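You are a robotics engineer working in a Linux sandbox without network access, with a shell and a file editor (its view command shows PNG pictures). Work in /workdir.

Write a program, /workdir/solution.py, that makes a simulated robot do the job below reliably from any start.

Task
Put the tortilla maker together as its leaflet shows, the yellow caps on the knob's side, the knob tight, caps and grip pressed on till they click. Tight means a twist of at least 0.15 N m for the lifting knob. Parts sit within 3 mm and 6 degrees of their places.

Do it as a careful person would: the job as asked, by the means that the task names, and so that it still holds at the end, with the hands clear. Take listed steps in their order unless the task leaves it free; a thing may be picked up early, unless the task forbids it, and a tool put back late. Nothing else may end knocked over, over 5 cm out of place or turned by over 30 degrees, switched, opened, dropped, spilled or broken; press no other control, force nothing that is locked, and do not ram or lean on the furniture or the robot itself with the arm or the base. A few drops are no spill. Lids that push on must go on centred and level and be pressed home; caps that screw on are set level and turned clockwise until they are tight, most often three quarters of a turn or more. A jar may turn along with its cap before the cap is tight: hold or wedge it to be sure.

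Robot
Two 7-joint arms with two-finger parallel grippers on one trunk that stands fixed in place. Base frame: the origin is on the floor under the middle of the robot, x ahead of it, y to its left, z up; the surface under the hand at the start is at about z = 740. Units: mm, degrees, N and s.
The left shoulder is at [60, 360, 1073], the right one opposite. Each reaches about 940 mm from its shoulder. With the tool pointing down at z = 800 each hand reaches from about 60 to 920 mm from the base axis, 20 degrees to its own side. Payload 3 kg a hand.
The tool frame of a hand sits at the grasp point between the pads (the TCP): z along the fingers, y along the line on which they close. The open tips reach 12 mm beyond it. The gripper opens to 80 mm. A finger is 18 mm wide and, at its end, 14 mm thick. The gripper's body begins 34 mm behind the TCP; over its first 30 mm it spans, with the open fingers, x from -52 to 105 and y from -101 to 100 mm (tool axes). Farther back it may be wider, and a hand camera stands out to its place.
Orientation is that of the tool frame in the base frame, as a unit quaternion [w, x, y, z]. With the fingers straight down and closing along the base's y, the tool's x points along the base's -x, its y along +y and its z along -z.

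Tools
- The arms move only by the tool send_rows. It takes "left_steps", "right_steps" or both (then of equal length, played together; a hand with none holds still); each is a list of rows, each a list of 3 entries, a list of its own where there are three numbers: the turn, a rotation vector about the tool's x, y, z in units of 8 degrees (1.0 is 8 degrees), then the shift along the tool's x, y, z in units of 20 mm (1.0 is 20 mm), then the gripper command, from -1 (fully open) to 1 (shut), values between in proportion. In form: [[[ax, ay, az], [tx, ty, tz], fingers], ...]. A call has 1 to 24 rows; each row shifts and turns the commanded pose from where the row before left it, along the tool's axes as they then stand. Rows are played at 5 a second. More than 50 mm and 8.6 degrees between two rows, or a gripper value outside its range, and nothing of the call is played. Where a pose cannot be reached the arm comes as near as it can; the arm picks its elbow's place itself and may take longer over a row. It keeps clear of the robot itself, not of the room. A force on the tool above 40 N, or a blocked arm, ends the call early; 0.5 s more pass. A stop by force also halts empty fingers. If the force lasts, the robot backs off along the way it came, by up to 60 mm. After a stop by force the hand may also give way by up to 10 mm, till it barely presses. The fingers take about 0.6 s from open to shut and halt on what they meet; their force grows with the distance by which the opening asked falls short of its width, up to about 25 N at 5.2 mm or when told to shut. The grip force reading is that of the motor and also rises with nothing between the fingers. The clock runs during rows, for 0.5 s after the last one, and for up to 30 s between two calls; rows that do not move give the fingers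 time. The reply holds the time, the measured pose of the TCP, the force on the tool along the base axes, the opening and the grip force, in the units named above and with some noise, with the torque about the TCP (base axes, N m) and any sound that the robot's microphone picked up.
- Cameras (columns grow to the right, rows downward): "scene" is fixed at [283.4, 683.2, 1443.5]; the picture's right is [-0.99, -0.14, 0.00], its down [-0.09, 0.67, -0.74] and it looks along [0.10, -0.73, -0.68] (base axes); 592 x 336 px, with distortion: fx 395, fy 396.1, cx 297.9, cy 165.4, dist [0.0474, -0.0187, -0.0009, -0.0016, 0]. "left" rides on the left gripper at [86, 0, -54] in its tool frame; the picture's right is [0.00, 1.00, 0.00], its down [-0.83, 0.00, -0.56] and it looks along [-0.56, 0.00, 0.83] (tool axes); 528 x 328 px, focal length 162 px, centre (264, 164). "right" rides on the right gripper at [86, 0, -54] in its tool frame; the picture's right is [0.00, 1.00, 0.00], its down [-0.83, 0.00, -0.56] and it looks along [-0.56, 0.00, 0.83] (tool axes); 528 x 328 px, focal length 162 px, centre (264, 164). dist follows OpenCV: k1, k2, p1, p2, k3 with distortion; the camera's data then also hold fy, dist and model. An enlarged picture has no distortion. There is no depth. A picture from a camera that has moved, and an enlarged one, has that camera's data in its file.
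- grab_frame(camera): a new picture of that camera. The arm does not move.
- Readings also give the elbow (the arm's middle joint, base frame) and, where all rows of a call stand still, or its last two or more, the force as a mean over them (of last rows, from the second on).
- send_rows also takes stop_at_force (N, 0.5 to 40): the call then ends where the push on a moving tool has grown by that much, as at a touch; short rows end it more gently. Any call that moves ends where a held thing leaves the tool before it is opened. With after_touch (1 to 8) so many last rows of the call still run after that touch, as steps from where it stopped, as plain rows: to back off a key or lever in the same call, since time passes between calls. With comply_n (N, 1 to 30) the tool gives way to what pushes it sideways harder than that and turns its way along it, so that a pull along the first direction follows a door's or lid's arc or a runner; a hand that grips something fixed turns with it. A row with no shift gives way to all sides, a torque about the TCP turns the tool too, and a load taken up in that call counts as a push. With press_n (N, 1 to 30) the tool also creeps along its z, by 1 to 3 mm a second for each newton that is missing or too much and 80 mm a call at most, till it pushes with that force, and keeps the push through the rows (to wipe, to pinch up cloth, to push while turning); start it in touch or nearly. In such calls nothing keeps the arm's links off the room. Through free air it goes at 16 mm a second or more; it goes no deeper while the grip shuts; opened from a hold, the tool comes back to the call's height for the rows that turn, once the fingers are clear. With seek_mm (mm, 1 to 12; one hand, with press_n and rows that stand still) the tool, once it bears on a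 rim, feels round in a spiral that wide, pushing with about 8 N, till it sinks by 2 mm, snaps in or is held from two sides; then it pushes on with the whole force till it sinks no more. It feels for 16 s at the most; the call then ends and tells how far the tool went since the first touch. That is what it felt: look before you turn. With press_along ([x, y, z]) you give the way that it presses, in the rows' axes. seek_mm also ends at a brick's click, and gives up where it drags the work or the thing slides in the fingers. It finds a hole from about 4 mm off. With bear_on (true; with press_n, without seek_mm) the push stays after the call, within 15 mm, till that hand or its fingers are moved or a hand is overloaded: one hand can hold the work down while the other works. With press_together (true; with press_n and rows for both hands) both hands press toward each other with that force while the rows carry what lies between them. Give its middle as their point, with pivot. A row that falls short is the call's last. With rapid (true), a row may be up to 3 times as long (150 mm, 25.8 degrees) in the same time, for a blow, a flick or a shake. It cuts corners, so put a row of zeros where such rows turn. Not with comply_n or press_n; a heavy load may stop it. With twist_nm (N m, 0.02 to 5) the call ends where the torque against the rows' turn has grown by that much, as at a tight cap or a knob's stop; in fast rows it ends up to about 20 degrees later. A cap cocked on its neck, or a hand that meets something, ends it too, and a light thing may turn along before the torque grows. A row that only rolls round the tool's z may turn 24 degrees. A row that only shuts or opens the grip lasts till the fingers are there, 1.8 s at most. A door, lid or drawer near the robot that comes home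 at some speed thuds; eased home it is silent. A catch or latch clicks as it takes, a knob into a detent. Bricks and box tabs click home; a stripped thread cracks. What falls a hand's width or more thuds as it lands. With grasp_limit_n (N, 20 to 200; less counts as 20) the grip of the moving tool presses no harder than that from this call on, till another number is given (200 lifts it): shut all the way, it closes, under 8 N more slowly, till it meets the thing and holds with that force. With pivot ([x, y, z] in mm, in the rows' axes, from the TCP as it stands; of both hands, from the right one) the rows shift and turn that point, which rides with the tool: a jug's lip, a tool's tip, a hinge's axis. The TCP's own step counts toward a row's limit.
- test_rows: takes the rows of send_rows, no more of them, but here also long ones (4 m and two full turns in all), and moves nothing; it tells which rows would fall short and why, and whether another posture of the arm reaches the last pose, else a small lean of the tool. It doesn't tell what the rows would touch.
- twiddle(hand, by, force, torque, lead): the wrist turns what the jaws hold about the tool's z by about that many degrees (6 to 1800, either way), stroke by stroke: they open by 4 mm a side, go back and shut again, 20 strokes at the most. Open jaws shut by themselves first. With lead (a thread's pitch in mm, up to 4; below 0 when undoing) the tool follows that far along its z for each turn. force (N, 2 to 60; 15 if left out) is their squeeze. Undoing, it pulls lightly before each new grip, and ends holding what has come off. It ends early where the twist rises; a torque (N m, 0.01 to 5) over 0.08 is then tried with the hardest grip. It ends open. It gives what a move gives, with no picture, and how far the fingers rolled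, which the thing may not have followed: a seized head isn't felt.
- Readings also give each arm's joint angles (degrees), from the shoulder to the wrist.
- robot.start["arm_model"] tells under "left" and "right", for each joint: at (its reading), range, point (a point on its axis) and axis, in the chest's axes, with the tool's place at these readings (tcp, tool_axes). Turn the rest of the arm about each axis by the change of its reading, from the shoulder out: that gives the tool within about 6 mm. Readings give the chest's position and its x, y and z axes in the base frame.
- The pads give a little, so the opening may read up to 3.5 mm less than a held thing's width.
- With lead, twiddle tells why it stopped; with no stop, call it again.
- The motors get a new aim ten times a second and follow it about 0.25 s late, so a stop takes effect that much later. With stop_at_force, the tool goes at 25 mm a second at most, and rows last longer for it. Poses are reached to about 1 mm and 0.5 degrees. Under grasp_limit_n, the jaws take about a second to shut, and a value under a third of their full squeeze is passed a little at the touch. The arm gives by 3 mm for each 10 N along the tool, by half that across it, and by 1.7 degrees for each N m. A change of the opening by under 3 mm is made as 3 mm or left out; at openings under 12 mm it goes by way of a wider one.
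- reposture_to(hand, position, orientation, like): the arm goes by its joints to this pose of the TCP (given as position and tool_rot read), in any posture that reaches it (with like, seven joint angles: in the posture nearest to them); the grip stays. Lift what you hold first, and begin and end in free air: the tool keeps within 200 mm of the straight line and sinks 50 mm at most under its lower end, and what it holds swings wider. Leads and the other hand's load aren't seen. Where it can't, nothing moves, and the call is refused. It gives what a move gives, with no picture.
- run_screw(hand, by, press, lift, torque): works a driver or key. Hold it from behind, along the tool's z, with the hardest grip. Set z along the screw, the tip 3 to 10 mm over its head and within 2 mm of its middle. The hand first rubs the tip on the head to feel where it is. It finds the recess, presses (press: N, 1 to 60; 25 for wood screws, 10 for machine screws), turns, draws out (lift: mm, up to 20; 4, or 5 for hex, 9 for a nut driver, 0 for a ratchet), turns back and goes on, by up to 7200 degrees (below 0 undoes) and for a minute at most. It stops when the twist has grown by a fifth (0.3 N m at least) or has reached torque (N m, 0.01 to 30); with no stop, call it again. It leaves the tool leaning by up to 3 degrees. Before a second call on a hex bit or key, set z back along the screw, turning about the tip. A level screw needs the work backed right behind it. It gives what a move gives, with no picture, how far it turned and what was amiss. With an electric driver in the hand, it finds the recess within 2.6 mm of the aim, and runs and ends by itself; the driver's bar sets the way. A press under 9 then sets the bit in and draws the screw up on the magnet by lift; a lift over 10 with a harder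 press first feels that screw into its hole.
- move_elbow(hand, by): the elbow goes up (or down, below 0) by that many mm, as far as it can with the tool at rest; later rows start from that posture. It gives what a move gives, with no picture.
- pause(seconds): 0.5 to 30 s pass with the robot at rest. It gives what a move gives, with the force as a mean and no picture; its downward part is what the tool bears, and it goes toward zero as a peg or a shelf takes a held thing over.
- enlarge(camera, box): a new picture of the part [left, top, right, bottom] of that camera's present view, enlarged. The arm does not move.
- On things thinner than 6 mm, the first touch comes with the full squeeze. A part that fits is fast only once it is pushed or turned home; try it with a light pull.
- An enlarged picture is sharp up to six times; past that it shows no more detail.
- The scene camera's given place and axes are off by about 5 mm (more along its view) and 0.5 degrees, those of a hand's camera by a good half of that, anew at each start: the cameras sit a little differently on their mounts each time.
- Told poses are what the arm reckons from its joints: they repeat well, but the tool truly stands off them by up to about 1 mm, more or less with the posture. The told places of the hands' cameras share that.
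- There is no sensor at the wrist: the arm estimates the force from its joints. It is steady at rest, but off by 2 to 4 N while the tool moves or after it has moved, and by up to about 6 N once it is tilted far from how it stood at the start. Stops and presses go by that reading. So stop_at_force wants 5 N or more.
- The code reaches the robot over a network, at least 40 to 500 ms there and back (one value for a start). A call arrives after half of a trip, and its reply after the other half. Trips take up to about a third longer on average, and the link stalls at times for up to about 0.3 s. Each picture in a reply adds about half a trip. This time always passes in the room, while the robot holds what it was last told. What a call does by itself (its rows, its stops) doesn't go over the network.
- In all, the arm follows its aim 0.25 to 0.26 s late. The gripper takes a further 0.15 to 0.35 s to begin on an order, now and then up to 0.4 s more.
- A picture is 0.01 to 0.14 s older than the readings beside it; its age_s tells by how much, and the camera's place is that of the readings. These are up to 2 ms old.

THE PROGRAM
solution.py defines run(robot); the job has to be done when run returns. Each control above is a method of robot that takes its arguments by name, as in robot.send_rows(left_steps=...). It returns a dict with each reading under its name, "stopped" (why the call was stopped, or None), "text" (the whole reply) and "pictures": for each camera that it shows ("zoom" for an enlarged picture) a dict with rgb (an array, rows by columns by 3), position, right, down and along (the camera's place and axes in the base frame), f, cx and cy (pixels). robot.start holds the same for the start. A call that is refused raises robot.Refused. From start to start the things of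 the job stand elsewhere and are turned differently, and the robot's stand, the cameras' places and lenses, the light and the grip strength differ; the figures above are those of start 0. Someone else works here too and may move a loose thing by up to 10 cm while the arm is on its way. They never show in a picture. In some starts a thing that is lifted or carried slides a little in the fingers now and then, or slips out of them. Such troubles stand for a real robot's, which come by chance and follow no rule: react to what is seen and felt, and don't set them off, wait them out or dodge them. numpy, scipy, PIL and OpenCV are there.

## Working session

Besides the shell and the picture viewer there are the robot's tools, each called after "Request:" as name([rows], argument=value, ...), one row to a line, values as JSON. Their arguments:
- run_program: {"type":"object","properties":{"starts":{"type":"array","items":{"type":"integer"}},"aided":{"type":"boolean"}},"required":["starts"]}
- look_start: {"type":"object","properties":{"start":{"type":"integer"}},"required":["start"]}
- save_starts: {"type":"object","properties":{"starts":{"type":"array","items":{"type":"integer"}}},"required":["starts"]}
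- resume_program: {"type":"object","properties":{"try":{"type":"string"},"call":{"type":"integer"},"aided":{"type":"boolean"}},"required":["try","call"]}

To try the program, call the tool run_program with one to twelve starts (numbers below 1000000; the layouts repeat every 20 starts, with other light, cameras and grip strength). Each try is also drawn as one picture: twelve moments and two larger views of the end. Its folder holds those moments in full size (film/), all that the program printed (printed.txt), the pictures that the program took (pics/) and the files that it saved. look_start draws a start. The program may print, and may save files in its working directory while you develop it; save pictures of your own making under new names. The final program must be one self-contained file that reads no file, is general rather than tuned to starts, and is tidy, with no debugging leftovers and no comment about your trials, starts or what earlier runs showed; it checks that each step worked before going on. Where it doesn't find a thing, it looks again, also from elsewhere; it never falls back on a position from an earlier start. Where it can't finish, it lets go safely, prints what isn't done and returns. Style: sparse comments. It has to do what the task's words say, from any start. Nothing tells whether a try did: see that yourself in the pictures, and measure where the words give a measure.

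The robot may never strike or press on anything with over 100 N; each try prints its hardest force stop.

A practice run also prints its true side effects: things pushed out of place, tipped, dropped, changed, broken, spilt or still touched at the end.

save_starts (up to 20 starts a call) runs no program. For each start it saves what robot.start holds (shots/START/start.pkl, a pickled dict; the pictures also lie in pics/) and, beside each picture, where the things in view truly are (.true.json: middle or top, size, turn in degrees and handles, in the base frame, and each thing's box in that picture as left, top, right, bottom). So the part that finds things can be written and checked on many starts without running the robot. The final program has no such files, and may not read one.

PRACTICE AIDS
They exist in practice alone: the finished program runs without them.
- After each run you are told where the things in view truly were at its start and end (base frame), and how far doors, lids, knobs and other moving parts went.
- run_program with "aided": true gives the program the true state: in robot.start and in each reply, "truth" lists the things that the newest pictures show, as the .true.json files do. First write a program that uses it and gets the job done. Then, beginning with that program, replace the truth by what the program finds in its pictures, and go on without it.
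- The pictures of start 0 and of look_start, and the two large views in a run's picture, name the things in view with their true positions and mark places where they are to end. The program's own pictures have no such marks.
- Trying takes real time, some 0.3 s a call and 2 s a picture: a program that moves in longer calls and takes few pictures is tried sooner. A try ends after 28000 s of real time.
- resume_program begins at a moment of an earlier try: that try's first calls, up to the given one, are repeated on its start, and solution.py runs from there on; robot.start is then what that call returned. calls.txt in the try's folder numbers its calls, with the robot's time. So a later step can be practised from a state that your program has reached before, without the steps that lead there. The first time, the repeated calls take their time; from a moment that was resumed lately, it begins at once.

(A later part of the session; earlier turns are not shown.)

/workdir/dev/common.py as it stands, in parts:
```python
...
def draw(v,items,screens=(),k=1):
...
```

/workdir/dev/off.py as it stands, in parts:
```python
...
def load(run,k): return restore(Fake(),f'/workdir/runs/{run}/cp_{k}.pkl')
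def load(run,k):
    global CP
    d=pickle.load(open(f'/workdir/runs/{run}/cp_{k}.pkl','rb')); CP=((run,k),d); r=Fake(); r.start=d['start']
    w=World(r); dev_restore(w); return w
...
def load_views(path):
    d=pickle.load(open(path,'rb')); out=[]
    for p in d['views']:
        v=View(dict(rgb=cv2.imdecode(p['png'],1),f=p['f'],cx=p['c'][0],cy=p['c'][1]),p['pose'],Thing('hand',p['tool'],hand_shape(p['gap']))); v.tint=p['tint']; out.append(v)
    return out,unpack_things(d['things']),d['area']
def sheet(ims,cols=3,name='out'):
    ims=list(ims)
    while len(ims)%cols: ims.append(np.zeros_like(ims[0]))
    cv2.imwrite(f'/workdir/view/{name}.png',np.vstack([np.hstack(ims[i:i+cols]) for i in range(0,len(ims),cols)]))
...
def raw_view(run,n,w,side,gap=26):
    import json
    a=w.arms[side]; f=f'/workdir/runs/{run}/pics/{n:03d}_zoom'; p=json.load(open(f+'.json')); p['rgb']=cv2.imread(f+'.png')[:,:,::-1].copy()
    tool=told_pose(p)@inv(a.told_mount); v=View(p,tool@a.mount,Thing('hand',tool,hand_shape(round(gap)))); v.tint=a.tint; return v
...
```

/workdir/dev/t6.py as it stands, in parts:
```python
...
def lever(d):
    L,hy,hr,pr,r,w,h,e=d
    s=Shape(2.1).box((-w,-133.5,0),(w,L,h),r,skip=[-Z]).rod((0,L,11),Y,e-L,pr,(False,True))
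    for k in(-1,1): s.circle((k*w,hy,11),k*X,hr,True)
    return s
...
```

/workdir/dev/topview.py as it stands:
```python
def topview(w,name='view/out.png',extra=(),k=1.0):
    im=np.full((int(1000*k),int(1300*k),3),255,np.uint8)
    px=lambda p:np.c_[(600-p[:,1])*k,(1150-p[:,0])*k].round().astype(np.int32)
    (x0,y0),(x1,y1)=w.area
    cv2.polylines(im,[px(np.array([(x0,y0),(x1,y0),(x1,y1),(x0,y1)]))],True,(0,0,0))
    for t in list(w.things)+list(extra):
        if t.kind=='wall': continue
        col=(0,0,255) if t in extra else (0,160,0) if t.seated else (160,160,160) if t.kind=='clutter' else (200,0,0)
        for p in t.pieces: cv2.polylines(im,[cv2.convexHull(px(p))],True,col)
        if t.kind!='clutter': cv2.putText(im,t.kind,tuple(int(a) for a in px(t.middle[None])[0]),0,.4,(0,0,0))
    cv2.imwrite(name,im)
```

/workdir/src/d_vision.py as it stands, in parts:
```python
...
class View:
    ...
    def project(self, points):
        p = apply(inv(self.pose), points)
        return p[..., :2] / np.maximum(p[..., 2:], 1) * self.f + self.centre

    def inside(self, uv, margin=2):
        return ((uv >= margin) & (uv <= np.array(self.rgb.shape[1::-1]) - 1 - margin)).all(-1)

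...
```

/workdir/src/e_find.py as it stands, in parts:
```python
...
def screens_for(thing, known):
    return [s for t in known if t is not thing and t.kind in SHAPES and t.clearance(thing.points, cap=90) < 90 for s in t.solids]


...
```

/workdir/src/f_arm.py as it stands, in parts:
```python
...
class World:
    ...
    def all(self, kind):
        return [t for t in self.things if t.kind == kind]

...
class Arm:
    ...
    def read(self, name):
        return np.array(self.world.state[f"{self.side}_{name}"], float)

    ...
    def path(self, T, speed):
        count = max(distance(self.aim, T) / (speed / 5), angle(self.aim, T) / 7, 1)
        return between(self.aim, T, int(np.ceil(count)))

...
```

Request:
run_program(starts=[220,221,222,223,224,225,226,227,228,229,230,231])

```text
start 220: the program ran to its end; ended at 1332 s after 941 calls; force stops 0; side effects: none; picture: runs/049_start220/film.png
truly, at the start (base frame, mm): tortilla maker base middle [455.0, -65.0, 752.0], turned -90.0 degrees; press liner middle [485.0, -307.0, 751.0], turned 86.0 degrees; short press post middle [302.0, 307.0, 773.0], turned 173.0 degrees; short press post middle [275.0, -84.0, 773.0], turned 129.0 degrees; tall press post middle [257.0, 96.0, 785.0], turned -10.0 degrees; tall press post middle [672.0, 70.0, 785.0], turned -20.0 degrees; pressing plate middle [496.0, 143.0, 762.0], turned -90.0 degrees; press lever middle [542.0, 279.0, 751.0], turned -100.0 degrees; hinge pin middle [283.0, -242.0, 755.0], turned -4.0 degrees; hinge pin middle [323.0, -245.0, 755.0], turned -4.0 degrees; lifting knob middle [332.0, -429.0, 754.0], turned 81.0 degrees; pin cap middle [274.0, -332.0, 755.0], turned -5.0 degrees; pin cap middle [314.0, -335.0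, 755.0], turned -5.0 degrees; lever grip middle [361.0, -287.0, 759.0], turned -5.0 degrees; pin rest middle [322.0, -284.0, 747.0], turned -95.0 degrees; tortilla maker leaflet middle [804.0, -41.0, 873.0], turned -91.0 degrees
truly, at the end (base frame, mm): tortilla maker base middle [455.0, -65.0, 752.0], turned -90.0 degrees; press liner middle [454.0, -79.0, 771.0], turned -90.0 degrees; short press post middle [557.0, -91.0, 781.0], turned -91.0 degrees; short press post middle [558.0, -39.0, 781.0], turned 90.0 degrees; tall press post middle [352.0, -90.0, 793.0], turned 90.0 degrees; tall press post middle [352.0, -38.0, 793.0], turned -91.0 degrees; pressing plate middle [470.0, -65.0, 786.0], turned -90.0 degrees; press lever middle [472.0, -65.0, 820.0], turned -91.0 degrees; hinge pin middle [557.0, -63.0, 796.0], turned 0.0 degrees; hinge pin middle [353.0, -62.0, 820.0], turned 179.0 degrees; lifting knob middle [404.0, -119.0, 798.0], turned -5.0 degrees; pin cap middle [557.0, -112.0, 796.0], turned 0.0 degrees; pin cap middle [352.0, -110.0, 820.0], turned -1.0 degrees; lever grip middle [611.0, -67.0, 820.0], turned 89.0 degrees

start 221: the program ran to its end; ended at 1082 s after 859 calls; force stops 0; side effects: none; picture: runs/049_start221/film.png
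truly, at the start (base frame, mm): tortilla maker base middle [703.0, -71.0, 752.0], turned -97.0 degrees; press liner middle [879.0, -352.0, 751.0], turned -105.0 degrees; short press post middle [523.0, -80.0, 773.0], turned 35.0 degrees; short press post middle [472.0, 45.0, 773.0], turned 105.0 degrees; tall press post middle [619.0, 296.0, 785.0], turned 85.0 degrees; tall press post middle [702.0, 348.0, 785.0], turned -140.0 degrees; pressing plate middle [712.0, 155.0, 762.0], turned -91.0 degrees; press lever middle [797.0, 273.0, 751.0], turned -90.0 degrees; hinge pin middle [555.0, -251.0, 755.0], turned -31.0 degrees; hinge pin middle [589.0, -272.0, 755.0], turned -31.0 degrees; lifting knob middle [546.0, -482.0, 754.0], turned -113.0 degrees; pin cap middle [506.0, -327.0, 755.0], turned -32.0 degrees; pin cap middle [540.0, -349.0, 755.0], turned -32.0 degrees; lever grip middle [604.0, -327.0, 759.0], turned -32.0 degrees; post holder middle [530.0, 147.0, 750.0], turned -90.0 degrees; tortilla maker leaflet middle [951.0, 13.0, 873.0], turned -89.0 degrees
truly, at the end (base frame, mm): tortilla maker base middle [636.0, -70.0, 752.0], turned -99.0 degrees; press liner middle [634.0, -84.0, 771.0], turned -99.0 degrees; short press post middle [733.0, -112.0, 781.0], turned -99.0 degrees; short press post middle [741.0, -61.0, 781.0], turned 81.0 degrees; tall press post middle [530.0, -80.0, 793.0], turned 81.0 degrees; tall press post middle [538.0, -29.0, 793.0], turned -99.0 degrees; pressing plate middle [650.0, -74.0, 786.0], turned -99.0 degrees; press lever middle [651.0, -72.0, 820.0], turned -99.0 degrees; hinge pin middle [737.0, -84.0, 797.0], turned 173.0 degrees; hinge pin middle [535.0, -51.0, 820.0], turned 171.0 degrees; lifting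 knob middle [576.0, -117.0, 798.0], turned -20.0 degrees; pin cap middle [527.0, -99.0, 820.0], turned -9.0 degrees; pin cap middle [730.0, -132.0, 797.0], turned -12.0 degrees; lever grip middle [789.0, -94.0, 820.0], turned 81.0 degrees

start 222: the program ran to its end; ended at 1755 s after 1206 calls; force stops 0; side effects: none; picture: runs/049_start222/film.png
truly, at the start (base frame, mm): tortilla maker base middle [665.0, -51.0, 752.0], turned -90.0 degrees; press liner middle [768.0, -261.0, 751.0], turned -85.0 degrees; short press post middle [483.0, 287.0, 773.0], turned 69.0 degrees; short press post middle [447.0, 193.0, 773.0], turned 173.0 degrees; tall press post middle [850.0, 9.0, 785.0], turned -162.0 degrees; tall press post middle [481.0, -119.0, 785.0], turned -23.0 degrees; pressing plate middle [736.0, 155.0, 762.0], turned -97.0 degrees; press lever middle [712.0, 310.0, 751.0], turned -93.0 degrees; hinge pin middle [518.0, -257.0, 755.0], turned -2.0 degrees; hinge pin middle [558.0, -259.0, 755.0], turned -2.0 degrees; lifting knob middle [529.0, -454.0, 754.0], turned 6.0 degrees; pin cap middle [513.0, -347.0, 755.0], turned -3.0 degrees; pin cap middle [553.0, -349.0, 755.0], turned -3.0 degrees; lever grip middle [598.0, -299.0, 759.0], turned -2.0 degrees; pin rest middle [558.0, -297.0, 747.0], turned -93.0 degrees; post holder middle [530.0, 147.0, 750.0], turned -90.0 degrees
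truly, at the end (base frame, mm): tortilla maker base middle [632.0, -51.0, 752.0], turned -88.0 degrees; press liner middle [634.0, -65.0, 771.0], turned -88.0 degrees; short press post middle [734.0, -22.0, 781.0], turned -88.0 degrees; short press post middle [736.0, -75.0, 781.0], turned 92.0 degrees; tall press post middle [529.0, -28.0, 793.0], turned 92.0 degrees; tall press post middle [530.0, -80.0, 793.0], turned 92.0 degrees; pressing plate middle [648.0, -50.0, 786.0], turned -88.0 degrees; press lever middle [671.0, -43.0, 831.0], turned -95.0 degrees; hinge pin middle [735.0, -44.0, 797.0], turned -174.0 degrees; hinge pin middle [558.0, -259.0, 755.0], turned -2.0 degrees; lifting knob middle [584.0, -107.0, 798.0], turned 111.0 degrees; pin cap middle [513.0, -347.0, 755.0], turned -3.0 degrees; pin cap middle [553.0, -349.0, 755.0], turned -3.0 degrees; lever grip middle [598.0, -299.0, 759.0], turned -2.0 degrees
Setback with the liner: the liner slipped out of the fingers.
105 the liner slipped out of the fingers
Setback with the first short post: the left arm did not arrive (None).
221 the left arm did not arrive (None)
Setback with the second short post: the short post slipped out of the fingers.
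296 the short post slipped out of the fingers
Setback with the second short post: the short post slipped out of the fingers.
360 the short post slipped out of the fingers
Setback with the lever: the lever slipped out of the fingers.
837 the lever slipped out of the fingers
Setback with the lever: the lever is nowhere to be seen.
892 the lever is nowhere to be seen
Setback with the lever: the lever is nowhere to be seen.
944 the lever is nowhere to be seen
Setback with the lever: the lever is nowhere to be seen.
996 the lever is nowhere to be seen
Setback with the lever: the lever is nowhere to be seen.
1048 the lever is nowhere to be seen
Setback with the lever: the lever is nowhere to be seen.
1100 the lever is nowhere to be seen
Setback with the lever: the lever is nowhere to be seen.
1152 the lever is nowhere to be seen
Setback with the lever: the lever is nowhere to be seen.
1204 the lever is nowhere to be seen
Not done: the lever, the lever's pin, the first cap, the second cap, the grip, straightening the lever.

start 223: the program ran to its end; ended at 1932 s after 1237 calls; force stops 0; side effects: none; picture: runs/049_start223/film.png
truly, at the start (base frame, mm): tortilla maker base middle [429.0, -115.0, 752.0], turned -95.0 degrees; press liner middle [553.0, -341.0, 751.0], turned 90.0 degrees; short press post middle [324.0, 47.0, 777.0], turned 178.0 degrees; short press post middle [289.0, 115.0, 773.0], turned 21.0 degrees; tall press post middle [270.0, 198.0, 785.0], turned 125.0 degrees; tall press post middle [485.0, 291.0, 785.0], turned 91.0 degrees; pressing plate middle [503.0, 116.0, 762.0], turned -89.0 degrees; press lever middle [514.0, 230.0, 751.0], turned -90.0 degrees; hinge pin middle [337.0, -296.0, 755.0], turned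 1.0 degrees; hinge pin middle [377.0, -296.0, 755.0], turned 1.0 degrees; lifting knob middle [273.0, -441.0, 754.0], turned 70.0 degrees; pin cap middle [336.0, -387.0, 755.0], turned 0.0 degrees; pin cap middle [376.0, -386.0, 755.0], turned 0.0 degrees; lever grip middle [418.0, -334.0, 759.0], turned 0.0 degrees; pin rest middle [379.0, -334.0, 747.0], turned -90.0 degrees; tortilla maker leaflet middle [763.0, -129.0, 873.0], turned -96.0 degrees
truly, at the end (base frame, mm): tortilla maker base middle [429.0, -115.0, 752.0], turned -95.0 degrees; press liner middle [427.0, -129.0, 771.0], turned -95.0 degrees; short press post middle [529.0, -150.0, 781.0], turned 85.0 degrees; short press post middle [533.0, -98.0, 781.0], turned -95.0 degrees; tall press post middle [325.0, -132.0, 793.0], turned 85.0 degrees; tall press post middle [329.0, -80.0, 793.0], turned 85.0 degrees; pressing plate middle [444.0, -115.0, 786.0], turned -95.0 degrees; press lever middle [446.0, -118.0, 820.0], turned -95.0 degrees; hinge pin middle [328.0, -103.0, 820.0], turned -5.0 degrees; hinge pin middle [531.0, -121.0, 796.0], turned 177.0 degrees; lifting knob middle [373.0, -165.0, 798.0], turned 112.0 degrees; pin cap middle [324.0, -152.0, 820.0], turned 175.0 degrees; pin cap middle [527.0, -170.0, 797.0], turned -6.0 degrees; lever grip middle [585.0, -130.0, 820.0], turned 85.0 degrees; red tape gun middle [455.0, 467.0, 769.0], turned 5.0 degrees
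Setback with the knob: the knob slipped out of the fingers.
427 the knob slipped out of the fingers
Setback with the knob: no way to bring the knob to its place.
489 no way to bring the knob to its place
Setback with the knob: no way to bring the knob to its place.
548 no way to bring the knob to its place
Setback with the knob: no way to bring the knob to its place.
606 no way to bring the knob to its place
Setback with the knob: no way to bring the knob to its place.
665 no way to bring the knob to its place
Setback with the knob: the knob does not lie as it did.
744 the knob does not lie as it did

start 224: the program ran to its end; ended at 1683 s after 1300 calls; force stops 0; side effects: none; picture: runs/049_start224/film.png
truly, at the start (base frame, mm): tortilla maker base middle [537.0, -55.0, 752.0], turned -91.0 degrees; press liner middle [606.0, -281.0, 751.0], turned 0.0 degrees; short press post middle [377.0, -66.0, 773.0], turned 67.0 degrees; short press post middle [341.0, 308.0, 773.0], turned 114.0 degrees; tall press post middle [364.0, -18.0, 785.0], turned 12.0 degrees; tall press post middle [609.0, 403.0, 785.0], turned -69.0 degrees; pressing plate middle [540.0, 142.0, 762.0], turned -94.0 degrees; press lever middle [614.0, 280.0, 751.0], turned -82.0 degrees; hinge pin middle [382.0, -294.0, 755.0], turned -13.0 degrees; hinge pin middle [421.0, -304.0, 755.0], turned -13.0 degrees; lifting knob middle [614.0, -420.0, 754.0], turned 85.0 degrees; pin cap middle [359.0, -382.0, 755.0], turned -14.0 degrees; pin cap middle [398.0, -392.0, 755.0], turned -14.0 degrees; lever grip middle [452.0, -351.0, 759.0], turned -14.0 degrees; pin rest middle [413.0, -342.0, 747.0], turned -104.0 degrees; post holder middle [380.0, 147.0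, 750.0], turned -90.0 degrees
truly, at the end (base frame, mm): tortilla maker base middle [538.0, -55.0, 752.0], turned -91.0 degrees; press liner middle [537.0, -70.0, 771.0], turned -90.0 degrees; short press post middle [640.0, -83.0, 781.0], turned 89.0 degrees; short press post middle [641.0, -31.0, 781.0], turned -91.0 degrees; tall press post middle [435.0, -80.0, 793.0], turned 89.0 degrees; tall press post middle [435.0, -28.0, 793.0], turned 89.0 degrees; pressing plate middle [553.0, -56.0, 786.0], turned -91.0 degrees; press lever middle [553.0, -55.0, 820.0], turned -90.0 degrees; hinge pin middle [640.0, -54.0, 797.0], turned -178.0 degrees; hinge pin middle [435.0, -51.0, 820.0], turned 180.0 degrees; lifting knob middle [486.0, -110.0, 798.0], turned 157.0 degrees; pin cap middle [434.0, -100.0, 820.0], turned 0.0 degrees; pin cap middle [640.0, -103.0, 797.0], turned -3.0 degrees; lever grip middle [692.0, -56.0, 820.0], turned 90.0 degrees
Setback with the first short post: the short post slipped out of the fingers.
149 the short post slipped out of the fingers
Setback with the second short post: something has been moved.
261 something has been moved
Setback with the second tall post: the tall post does not lie as it did.
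400 the tall post does not lie as it did
Setback with the plate: the plate does not go between the posts.
532 the plate does not go between the posts
Setback with the first cap: the cap does not lie as it did.
1062 the cap does not lie as it did

start 225: the program ran to its end; ended at 1320 s after 942 calls; force stops 0; side effects: none; picture: runs/049_start225/film.png
truly, at the start (base frame, mm): tortilla maker base middle [727.0, -55.0, 752.0], turned 90.0 degrees; press liner middle [755.0, -258.0, 751.0], turned 153.0 degrees; short press post middle [602.0, 132.0, 755.0], turned -98.0 degrees; short press post middle [484.0, -81.0, 773.0], turned -72.0 degrees; tall press post middle [537.0, -81.0, 785.0], turned -28.0 degrees; tall press post middle [621.0, 284.0, 785.0], turned 9.0 degrees; pressing plate middle [744.0, 137.0, 762.0], turned -87.0 degrees; press lever middle [796.0, 298.0, 751.0], turned -83.0 degrees; hinge pin middle [492.0, -253.0, 755.0], turned 12.0 degrees; hinge pin middle [531.0, -245.0, 755.0], turned 12.0 degrees; lifting knob middle [668.0, -405.0, 754.0], turned 125.0 degrees; pin cap middle [509.0, -342.0, 755.0], turned 12.0 degrees; pin cap middle [548.0, -333.0, 755.0], turned 12.0 degrees; lever grip middle [579.0, -274.0, 759.0], turned 12.0 degrees; post holder middle [523.0, 129.0, 750.0], turned -104.0 degrees; pin rest middle [541.0, -282.0, 747.0], turned -78.0 degrees
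truly, at the end (base frame, mm): tortilla maker base middle [634.0, -52.0, 752.0], turned 92.0 degrees; press liner middle [635.0, -38.0, 771.0], turned 92.0 degrees; short press post middle [532.0, -82.0, 781.0], turned 92.0 degrees; short press post middle [530.0, -30.0, 781.0], turned 92.0 degrees; tall press post middle [737.0, -74.0, 793.0], turned 92.0 degrees; tall press post middle [735.0, -21.0, 794.0], turned -88.0 degrees; pressing plate middle [619.0, -53.0, 786.0], turned 92.0 degrees; press lever middle [616.0, -51.0, 820.0], turned 92.0 degrees; hinge pin middle [532.0, -59.0, 796.0], turned 2.0 degrees; hinge pin middle [735.0, -50.0, 820.0], turned -179.0 degrees; lifting knob middle [682.0, 5.0, 798.0], turned -137.0 degrees; pin cap middle [530.0, -10.0, 796.0], turned -178.0 degrees; pin cap middle [732.0, -2.0, 821.0], turned 178.0 degrees; lever grip middle [477.0, -58.0, 820.0], turned 92.0 degrees

start 226: the program ran to its end; ended at 1423 s after 1132 calls; force stops 1, the hardest at 40 N; side effects: none; picture: runs/049_start226/film.png
truly, at the start (base frame, mm): tortilla maker base middle [509.0, -61.0, 752.0], turned 89.0 degrees; press liner middle [643.0, -316.0, 751.0], turned -93.0 degrees; short press post middle [429.0, 328.0, 773.0], turned -139.0 degrees; short press post middle [500.0, 248.0, 755.0], turned 94.0 degrees; tall press post middle [374.0, 133.0, 785.0], turned -174.0 degrees; tall press post middle [630.0, 349.0, 785.0], turned -38.0 degrees; pressing plate middle [621.0, 139.0, 762.0], turned -101.0 degrees; press lever middle [608.0, 281.0, 751.0], turned -86.0 degrees; hinge pin middle [410.0, -298.0, 755.0], turned -3.0 degrees; hinge pin middle [450.0, -300.0, 755.0], turned -3.0 degrees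; lifting knob middle [721.0, -453.0, 754.0], turned 81.0 degrees; pin cap middle [404.0, -388.0, 755.0], turned -3.0 degrees; pin cap middle [444.0, -390.0, 755.0], turned -3.0 degrees; lever grip middle [489.0, -341.0, 759.0], turned -3.0 degrees; post holder middle [430.0, 147.0, 750.0], turned -90.0 degrees; pin rest middle [450.0, -339.0, 747.0], turned -93.0 degrees
truly, at the end (base frame, mm): tortilla maker base middle [508.0, -58.0, 752.0], turned 88.0 degrees; press liner middle [508.0, -44.0, 771.0], turned 88.0 degrees; short press post middle [406.0, -28.0, 781.0], turned -92.0 degrees; short press post middle [404.0, -80.0, 781.0], turned -92.0 degrees; tall press post middle [610.0, -88.0, 793.0], turned -92.0 degrees; tall press post middle [612.0, -36.0, 793.0], turned 88.0 degrees; pressing plate middle [493.0, -57.0, 786.0], turned 87.0 degrees; press lever middle [492.0, -58.0, 820.0], turned 88.0 degrees; hinge pin middle [610.0, -65.0, 820.0], turned 178.0 degrees; hinge pin middle [405.0, -57.0, 797.0], turned 176.0 degrees; lifting knob middle [561.0, -5.0, 798.0], turned -16.0 degrees; pin cap middle [612.0, -16.0, 820.0], turned 178.0 degrees; pin cap middle [407.0, -8.0, 797.0], turned 175.0 degrees; lever grip middle [353.0, -52.0, 820.0], turned 87.0 degrees
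Setback with the first short post: the short post slipped out of the fingers.
142 the short post slipped out of the fingers
Setback with straightening the plate: the right arm did not arrive (stopped in row 1 (right hand): the force on the tool passed its limit at 40 N (the readings are from after the stop); the commanded pose is now the measured one).
677 the right arm did not arrive (stopped in row 1 (right hand):
Setback with the first cap: the left arm did not arrive (None).
928 the left arm did not arrive (None)

start 227: the program ran to its end; ended at 1042 s after 920 calls; force stops 0; side effects: none; picture: runs/049_start227/film.png
truly, at the start (base frame, mm): tortilla maker base middle [654.0, -82.0, 752.0], turned -83.0 degrees; press liner middle [735.0, -284.0, 751.0], turned -90.0 degrees; short press post middle [476.0, -142.0, 773.0], turned 66.0 degrees; short press post middle [617.0, 384.0, 773.0], turned 31.0 degrees; tall press post middle [450.0, 287.0, 785.0], turned 23.0 degrees; tall press post middle [451.0, 72.0, 785.0], turned 145.0 degrees; pressing plate middle [708.0, 144.0, 762.0], turned 177.0 degrees; press lever middle [747.0, 294.0, 751.0], turned -94.0 degrees; hinge pin middle [498.0, -306.0, 755.0], turned 17.0 degrees; hinge pin middle [536.0, -294.0, 755.0], turned 17.0 degrees; lifting knob middle [802.0, -403.0, 754.0], turned 39.0 degrees; pin cap middle [523.0, -393.0, 755.0], turned 17.0 degrees; pin cap middle [561.0, -381.0, 755.0], turned 17.0 degrees; lever grip middle [587.0, -319.0, 759.0], turned 17.0 degrees; pin rest middle [549.0, -330.0, 747.0], turned -73.0 degrees; post holder middle [530.0, 147.0, 750.0], turned -90.0 degrees
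truly, at the end (base frame, mm): tortilla maker base middle [635.0, -84.0, 752.0], turned -82.0 degrees; press liner middle [637.0, -97.0, 771.0], turned -82.0 degrees; short press post middle [733.0, -44.0, 781.0], turned 98.0 degrees; short press post middle [740.0, -95.0, 781.0], turned -82.0 degrees; tall press post middle [529.0, -74.0, 793.0], turned -82.0 degrees; tall press post middle [537.0, -125.0, 793.0], turned 98.0 degrees; pressing plate middle [650.0, -82.0, 786.0], turned -82.0 degrees; press lever middle [651.0, -82.0, 820.0], turned -82.0 degrees; hinge pin middle [736.0, -66.0, 796.0], turned 8.0 degrees; hinge pin middle [533.0, -97.0, 820.0], turned 8.0 degrees; lifting knob middle [593.0, -146.0, 798.0], turned -35.0 degrees; pin cap middle [540.0, -145.0, 820.0], turned 8.0 degrees; pin cap middle [743.0, -114.0, 796.0], turned 8.0 degrees; lever grip middle [789.0, -62.0, 820.0], turned -82.0 degrees
Setback with the second cap: the cap does not lie as it did.
724 the cap does not lie as it did

start 228: the program ran to its end; ended at 1422 s after 952 calls; force stops 0; side effects: none; picture: runs/049_start228/film.png
truly, at the start (base frame, mm): tortilla maker base middle [746.0, -76.0, 752.0], turned -89.0 degrees; press liner middle [813.0, -342.0, 751.0], turned -90.0 degrees; short press post middle [560.0, -176.0, 773.0], turned 171.0 degrees; short press post middle [822.0, 328.0, 773.0], turned -142.0 degrees; tall press post middle [596.0, 301.0, 785.0], turned -58.0 degrees; tall press post middle [685.0, 141.0, 758.0], turned 3.0 degrees; pressing plate middle [832.0, 118.0, 762.0], turned -87.0 degrees; press lever middle [851.0, 273.0, 751.0], turned -91.0 degrees; hinge pin middle [624.0, -313.0, 755.0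], turned 1.0 degrees; hinge pin middle [664.0, -312.0, 755.0], turned 1.0 degrees; lifting knob middle [922.0, -359.0, 754.0], turned 117.0 degrees; pin cap middle [624.0, -403.0, 755.0], turned 1.0 degrees; pin cap middle [664.0, -403.0, 755.0], turned 1.0 degrees; lever grip middle [705.0, -350.0, 759.0], turned 1.0 degrees; post holder middle [612.0, 134.0, 750.0], turned -98.0 degrees; pin rest middle [666.0, -351.0, 747.0], turned -89.0 degrees
truly, at the end (base frame, mm): tortilla maker base middle [657.0, -76.0, 752.0], turned -90.0 degrees; press liner middle [658.0, -89.0, 771.0], turned -90.0 degrees; short press post middle [760.0, -101.0, 781.0], turned -90.0 degrees; short press post middle [760.0, -49.0, 781.0], turned 90.0 degrees; tall press post middle [554.0, -51.0, 793.0], turned -90.0 degrees; tall press post middle [554.0, -103.0, 793.0], turned -90.0 degrees; pressing plate middle [673.0, -76.0, 786.0], turned -90.0 degrees; press lever middle [673.0, -76.0, 820.0], turned -89.0 degrees; hinge pin middle [554.0, -74.0, 820.0], turned 0.0 degrees; hinge pin middle [760.0, -72.0, 796.0], turned 0.0 degrees; lifting knob middle [607.0, -132.0, 798.0], turned -178.0 degrees; pin cap middle [760.0, -121.0, 796.0], turned 0.0 degrees; pin cap middle [555.0, -123.0, 820.0], turned 0.0 degrees; lever grip middle [812.0, -74.0, 820.0], turned 91.0 degrees
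Setback with the liner: something has been moved.
91 something has been moved

start 229: the program ran to its end; ended at 1045 s after 888 calls; force stops 0; side effects: none; picture: runs/049_start229/film.png
truly, at the start (base frame, mm): tortilla maker base middle [751.0, -105.0, 752.0], turned -90.0 degrees; press liner middle [786.0, -290.0, 751.0], turned -175.0 degrees; short press post middle [534.0, -165.0, 773.0], turned -10.0 degrees; short press post middle [590.0, -132.0, 773.0], turned 142.0 degrees; tall press post middle [528.0, 38.0, 785.0], turned 155.0 degrees; tall press post middle [647.0, 328.0, 785.0], turned -77.0 degrees; pressing plate middle [764.0, 117.0, 762.0], turned -93.0 degrees; press lever middle [751.0, 235.0, 751.0], turned -89.0 degrees; hinge pin middle [539.0, -319.0, 755.0], turned 13.0 degrees; hinge pin middle [578.0, -310.0, 755.0], turned 13.0 degrees; lifting knob middle [833.0, -429.0, 754.0], turned 74.0 degrees; pin cap middle [558.0, -407.0, 755.0], turned 12.0 degrees; pin cap middle [597.0, -399.0, 755.0], turned 12.0 degrees; lever grip middle [627.0, -339.0, 759.0], turned 13.0 degrees; pin rest middle [588.0, -347.0, 747.0], turned -78.0 degrees; post holder middle [580.0, 97.0, 750.0], turned -90.0 degrees
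truly, at the end (base frame, mm): tortilla maker base middle [637.0, -107.0, 752.0], turned -91.0 degrees; press liner middle [637.0, -122.0, 771.0], turned -91.0 degrees; short press post middle [740.0, -84.0, 781.0], turned -91.0 degrees; short press post middle [739.0, -136.0, 781.0], turned -91.0 degrees; tall press post middle [534.0, -79.0, 793.0], turned -91.0 degrees; tall press post middle [533.0, -131.0, 793.0], turned 89.0 degrees; pressing plate middle [651.0, -108.0, 786.0], turned -91.0 degrees; press lever middle [652.0, -108.0, 820.0], turned -91.0 degrees; hinge pin middle [739.0, -108.0, 797.0], turned -3.0 degrees; hinge pin middle [534.0, -103.0, 820.0], turned -2.0 degrees; lifting knob middle [584.0, -161.0, 798.0], turned 153.0 degrees; pin cap middle [532.0, -151.0, 820.0], turned -1.0 degrees; pin cap middle [738.0, -156.0, 797.0], turned -4.0 degrees; lever grip middle [791.0, -111.0, 820.0], turned 89.0 degrees

start 230: the program ran to its end; ended at 1063 s after 877 calls; force stops 0; side effects: none; picture: runs/049_start230/film.png
truly, at the start (base frame, mm): tortilla maker base middle [530.0, -171.0, 752.0], turned -94.0 degrees; press liner middle [620.0, -393.0, 751.0], turned 101.0 degrees; short press post middle [323.0, 11.0, 773.0], turned 37.0 degrees; short press post middle [322.0, 80.0, 773.0], turned 176.0 degrees; tall press post middle [328.0, -145.0, 785.0], turned -91.0 degrees; tall press post middle [347.0, -98.0, 785.0], turned -8.0 degrees; pressing plate middle [571.0, 45.0, 762.0], turned -81.0 degrees; press lever middle [574.0, 209.0, 751.0], turned -87.0 degrees; hinge pin middle [407.0, -352.0, 755.0], turned -1.0 degrees; hinge pin middle [447.0, -353.0, 755.0], turned -1.0 degrees; lifting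 knob middle [410.0, -549.0, 754.0], turned 168.0 degrees; pin cap middle [403.0, -443.0, 755.0], turned -2.0 degrees; pin cap middle [443.0, -444.0, 755.0], turned -2.0 degrees; lever grip middle [487.0, -393.0, 759.0], turned -2.0 degrees; post holder middle [380.0, 47.0, 750.0], turned -90.0 degrees; pin rest middle [448.0, -392.0, 747.0], turned -92.0 degrees
truly, at the end (base frame, mm): tortilla maker base middle [530.0, -170.0, 752.0], turned -94.0 degrees; press liner middle [529.0, -184.0, 771.0], turned -93.0 degrees; short press post middle [631.0, -203.0, 781.0], turned -94.0 degrees; short press post middle [635.0, -151.0, 781.0], turned -94.0 degrees; tall press post middle [429.0, -138.0, 793.0], turned -94.0 degrees; tall press post middle [426.0, -190.0, 793.0], turned -94.0 degrees; pressing plate middle [545.0, -171.0, 786.0], turned -94.0 degrees; press lever middle [546.0, -172.0, 820.0], turned -94.0 degrees; hinge pin middle [633.0, -174.0, 796.0], turned -4.0 degrees; hinge pin middle [428.0, -161.0, 820.0], turned -4.0 degrees; lifting knob middle [476.0, -222.0, 798.0], turned -72.0 degrees; pin cap middle [425.0, -210.0, 820.0], turned -4.0 degrees; pin cap middle [630.0, -223.0, 796.0], turned -4.0 degrees; lever grip middle [685.0, -181.0, 820.0], turned 86.0 degrees; red tape gun middle [505.0, 417.0, 769.0], turned 5.0 degrees
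truly, parts that move: brown carton right wall turns from 90 (shut) to 0 (open) degrees: 2 at the start, 2 to 2 on the way, 2 at the end; brown carton right bottom flap turns from 90 (shut) to 0 (open) degrees: -0 at the start, -0 to -0 on the way, -0 at the end

start 231: the program ran to its end; ended at 1095 s after 909 calls; force stops 0; side effects: none; picture: runs/049_start231/film.png
truly, at the start (base frame, mm): tortilla maker base middle [550.0, -62.0, 752.0], turned -91.0 degrees; press liner middle [642.0, -289.0, 751.0], turned -91.0 degrees; short press post middle [385.0, -214.0, 773.0], turned 25.0 degrees; short press post middle [389.0, -147.0, 773.0], turned 31.0 degrees; tall press post middle [368.0, 217.0, 785.0], turned -119.0 degrees; tall press post middle [388.0, 302.0, 785.0], turned -149.0 degrees; pressing plate middle [634.0, 138.0, 762.0], turned -91.0 degrees; press lever middle [664.0, 275.0, 751.0], turned -79.0 degrees; hinge pin middle [436.0, -300.0, 755.0], turned 0.0 degrees; hinge pin middle [476.0, -301.0, 755.0], turned 0.0 degrees; lifting knob middle [371.0, -386.0, 754.0], turned -142.0 degrees; pin cap middle [433.0, -391.0, 755.0], turned -1.0 degrees; pin cap middle [473.0, -391.0, 755.0], turned -1.0 degrees; lever grip middle [516.0, -340.0, 759.0], turned -1.0 degrees; pin rest middle [477.0, -339.0, 747.0], turned -91.0 degrees; post holder middle [430.0, 147.0, 750.0], turned -90.0 degrees
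truly, at the end (base frame, mm): tortilla maker base middle [550.0, -62.0, 752.0], turned -91.0 degrees; press liner middle [550.0, -77.0, 771.0], turned -91.0 degrees; short press post middle [653.0, -91.0, 781.0], turned 88.0 degrees; short press post middle [653.0, -38.0, 781.0], turned 89.0 degrees; tall press post middle [447.0, -87.0, 793.0], turned 89.0 degrees; tall press post middle [448.0, -35.0, 793.0], turned -91.0 degrees; pressing plate middle [565.0, -63.0, 786.0], turned -92.0 degrees; press lever middle [565.0, -62.0, 820.0], turned -91.0 degrees; hinge pin middle [653.0, -62.0, 797.0], turned -178.0 degrees; hinge pin middle [447.0, -58.0, 820.0], turned -1.0 degrees; lifting knob middle [498.0, -116.0, 798.0], turned 127.0 degrees; pin cap middle [652.0, -110.0, 797.0], turned -5.0 degrees; pin cap middle [446.0, -107.0, 820.0], turned -1.0 degrees; lever grip middle [705.0, -64.0, 820.0], turned 89.0 degrees
Setback with the lever: something has been moved.
585 something has been moved
```

```bash
cd /workdir && cat dev/score.py | head -20; python3 dev/score.py <<'E'
220 455 -65 -90 454 -79 557 -91 558 -39 352 -90 352 -38 470 -65 472 -65 557 -63 353 -62 404 -119 557 -112 352 -110 611 -67
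221 636 -70 -99 634 -84 733 -112 741 -61 530 -80 538 -29 650 -74 651 -72 737 -84 535 -51 576 -117 527 -99 730 -132 789 -94
223 429 -115 -95 427 -129 529 -150 533 -98 325 -132 329 -80 444 -115 446 -118 328 -103 531 -121 373 -165 324 -152 527 -170 585 -130
225 634 -52 92 635 -38 532 -82 530 -30 737 -74 735 -21 619 -53 616 -51 532 -59 735 -50 682 5 530 -10 732 -2 477 -58
226 508 -58 88 508 -44 406 -28 404 -80 610 -88 612 -36 493 -57 492 -58 610 -65 405 -57 561 -5 612 -16 407 -8 353 -52
E
for s in 220 221 223 225 226; do echo == $s; sed -n '/CHECKPOINT 17/,$p' runs/049_start$s/log.txt | grep true_up | cut -c1-100; done; sed -n '/CHECKPOINT 12/,$p' runs/049_start222/log.txt | cut -c1-200 | head -30
```

```text
import sys,numpy as np
G=[[(14,0)],[(26,103),(-26,103)]]; G=[G[0],G[1],G[1]]+[[(26,-103),(-26,-103)]]*2+[[(0,15.5)]]*2+[[(-2.5,103),(-2.5,-103)]]*2+[[(55,-51)]]+[[(46,103),(46,-103)]]*2+[[(0,155)]]
N='liner sp sp tp tp plate lever pin pin knob cap cap grip'.split()
for l in sys.stdin:
    v=list(map(float,l.split())); s,bx,by,yaw=v[:4]; P=np.array(v[4:]).reshape(-1,2)-(bx,by)
    d=P[1]+P[2]-P[3]-P[4]; a=np.radians(np.clip((np.degrees(np.arctan2(d[1],d[0]))-90-yaw+180)%360-180,-.5,.5)+yaw)
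    Q=P@np.array([[np.cos(a),-np.sin(a)],[np.sin(a),np.cos(a)]])
    e=[min(np.linalg.norm(q-g) for g in gs) for q,gs in zip(Q,G)]; k=int(np.argmax(e)); print(int(s),'worst',N[k],round(e[k],1))
220 worst grip 1.6
221 worst plate 2.1
223 worst lever 2.3
225 worst cap 3.0
226 worst pin 1.0
== 220
[921 1305s r2263] true_up lever 0.97 [ 1.02 -0.01  0.  ] [ 1.87 -0.01  0.  ]
[938 1326s r2300] true_up lever 0.97 [-0.68  0.    0.  ] [ 0.98 -0.    0.  ]
== 221
[839 1054s r1924] true_up lever 0.95 [1.56 1.52 0.  ] [2.32 1.52 0.  ]
[856 1077s r1956] true_up lever 0.82 [-0.6  -0.02  0.  ] [ 0.01 -0.03  0.  ]
== 223
[1234 1925s r2868] true_up lever 0.90 [1.51 0.   0.  ] [0.79 0.   0.  ]
== 225
[939 1313s r2305] true_up lever 0.92 [1.69 0.   0.  ] [1.13 0.   0.  ]
== 226
[1098 1376s r2463] true_up lever 0.99 [ 0.58 -0.01  0.  ] [ 2.43 -0.01  0.  ]
[1113 1398s r2490] true_up lever 0.92 [-0.07  1.88  0.  ] [0.6  1.87 0.  ]
[1129 1418s r2519] true_up lever 0.87 [-0.76 -0.13  0.  ] [ 0.58 -0.14  0.  ]
[824 1178s r1825] CHECKPOINT 12
[824 1178s r1827] take lever left [712.09 310.3  750.5 ] 2.58 [-127.28  127.28    0.  ]
[830 1190s r1836] inspect lever [(0.99, 163)] [-1.33 -0.08  0.  ] 0.08
[832 1195s r1839] advance [  0.  -0. -25.] moved [ -0.2   0.2 -24.7] left 0.30 [-0.6  0.7  2.2] False
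[833 1196s r1840] closed 30.00 38.1 [-0.7  1.   3.2]
[837 1201s r1847]   > reposture_to stopped (left hand): the held thing left the tool;  is now the measured one
[837 1201s r1847] FAILED Failed('the lever slipped out of the fingers') 
  Traceback (most recent call last):
    File "solution.py", line 2307, in persist
      step(world, *arguments)
      ~~~~^^^^^^^^^^^^^^^^^^^
    File "solution.py", line 1972, in fit_lever
      grasp, seat = fetch(world, Task("lever", [shift(LEVELS["lever"] * Z)], 43 * Z))
                    ~~~~~^^^^^^^^^^^^^^^^^^^^^^^^^^^^^^^^^^^^^^^^^^^^^^^^^^^^^^^^^^^^
    File "solution.py", line 1818, in fetch
      grasp.arm.travel(world.base.pose @ shift(task.entry) @ seat @ inv(grasp.arm.hold))
      ~~~~~~~~~~~~~~~~^^^^^^^^^^^^^^^^^^^^^^^^^^^^^^^^^^^^^^^^^^^^^^^^^^^^^^^^^^^^^^^^^^
    File "solution.py", line 1147, in travel
      self.swing(last, stops[-1])
      ~~~~~~~~~~^^^^^^^^^^^^^^^^^
    File "solution.py", line 1154, in swing
      stopped = self.world.call("reposture_to", hand=self.side, position=T[:3, 3].tolist(),
                ~~~~~~~~~~~~~~~^^^^^^^^^^^^^^^^^^^^^^^^^^^^^^^^^^^^^^^^^^^^^^^^^^^^^^^^^^^^
    File "solution.py", line 926, in call
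      raise Failed(f"the {thing.kind} slipped out of the fingers")
  <run_path>.Failed: the lever slipped out of the fingers
  
[837 1201s r1847] CHECKPOINT f837
```

```bash
cd /workdir && cat > /tmp/t.py <<'E'
exec(open('dev/off.py').read())
np.set_printoptions(precision=1,suppress=True)
ims=[]
for run in ('049_start225','049_start221'):
    w=load(run,18); lever=w.all('lever')[0]
    ns=sorted(int(f.split('/')[-1].split('_')[0]) for f in glob.glob(f'/workdir/runs/{run}/pics/*_zoom.png'))[-2:]
    for side in ('left','right'):
        if w.arms[side].is_parked: continue
        views=[raw_view(run,n,w,side,38) for n in ns]
        ims+=[draw(v,[(lever.shape,lever.pose)],screens_for(lever,w.things)) for v in views]
import os
print(sorted(f for f in os.listdir('runs/049_start222') if 'views' in f))
views,things,area=load_views(sorted(glob.glob('runs/049_start222/views*'),key=os.path.getmtime)[-1])
p=np.array([671,-43,831.])
for v in views:
    uv=v.project(p[None])[0]
    if v.inside(uv,10):
        M=np.array([[1.5,0,264-1.5*uv[0]],[0,1.5,164-1.5*uv[1]]]); ims.append(cv2.warpAffine(v.rgb[:,:,::-1],M,(528,328),flags=cv2.INTER_CUBIC)[::-1,::-1])
sheet(ims[:9])
E
python3 /tmp/t.py;  sed -n '/CHECKPOINT f837/,$p' runs/049_start222/log.txt | grep -E "found|follow" | cut -c1-200 | head
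```

```text
['views_1048.pkl', 'views_1100.pkl', 'views_1152.pkl', 'views_1204.pkl', 'views_160.pkl', 'views_276.pkl', 'views_351.pkl', 'views_415.pkl', 'views_892.pkl', 'views_944.pkl', 'views_96.pkl', 'views_996.pkl']
[892 1260s r1898] follow_base 0.67 0.30 0.10
[892 1260s r1909] found ['lever'] lever [788.45 538.2  751.  ] 0.20
[892 1260s r1923] found ['lever'] lever [671.53 -34.65 821.74] 0.23
[944 1340s r1991] follow_base 0.64 0.15 0.05
[944 1340s r2003] found ['lever'] lever [770.46 529.27 787.31] 0.21
[944 1340s r2015] found ['lever'] lever [668.9  -31.74 821.21] 0.21
[996 1419s r2081] follow_base 0.66 0.28 0.03
[996 1419s r2096] found ['lever'] lever [1002.57  -45.8   751.79] 0.14
[996 1419s r2111] found ['lever'] lever [668.5   -9.96 820.51] 0.22
[1048 1493s r2174] follow_base 0.66 0.22 0.02
```

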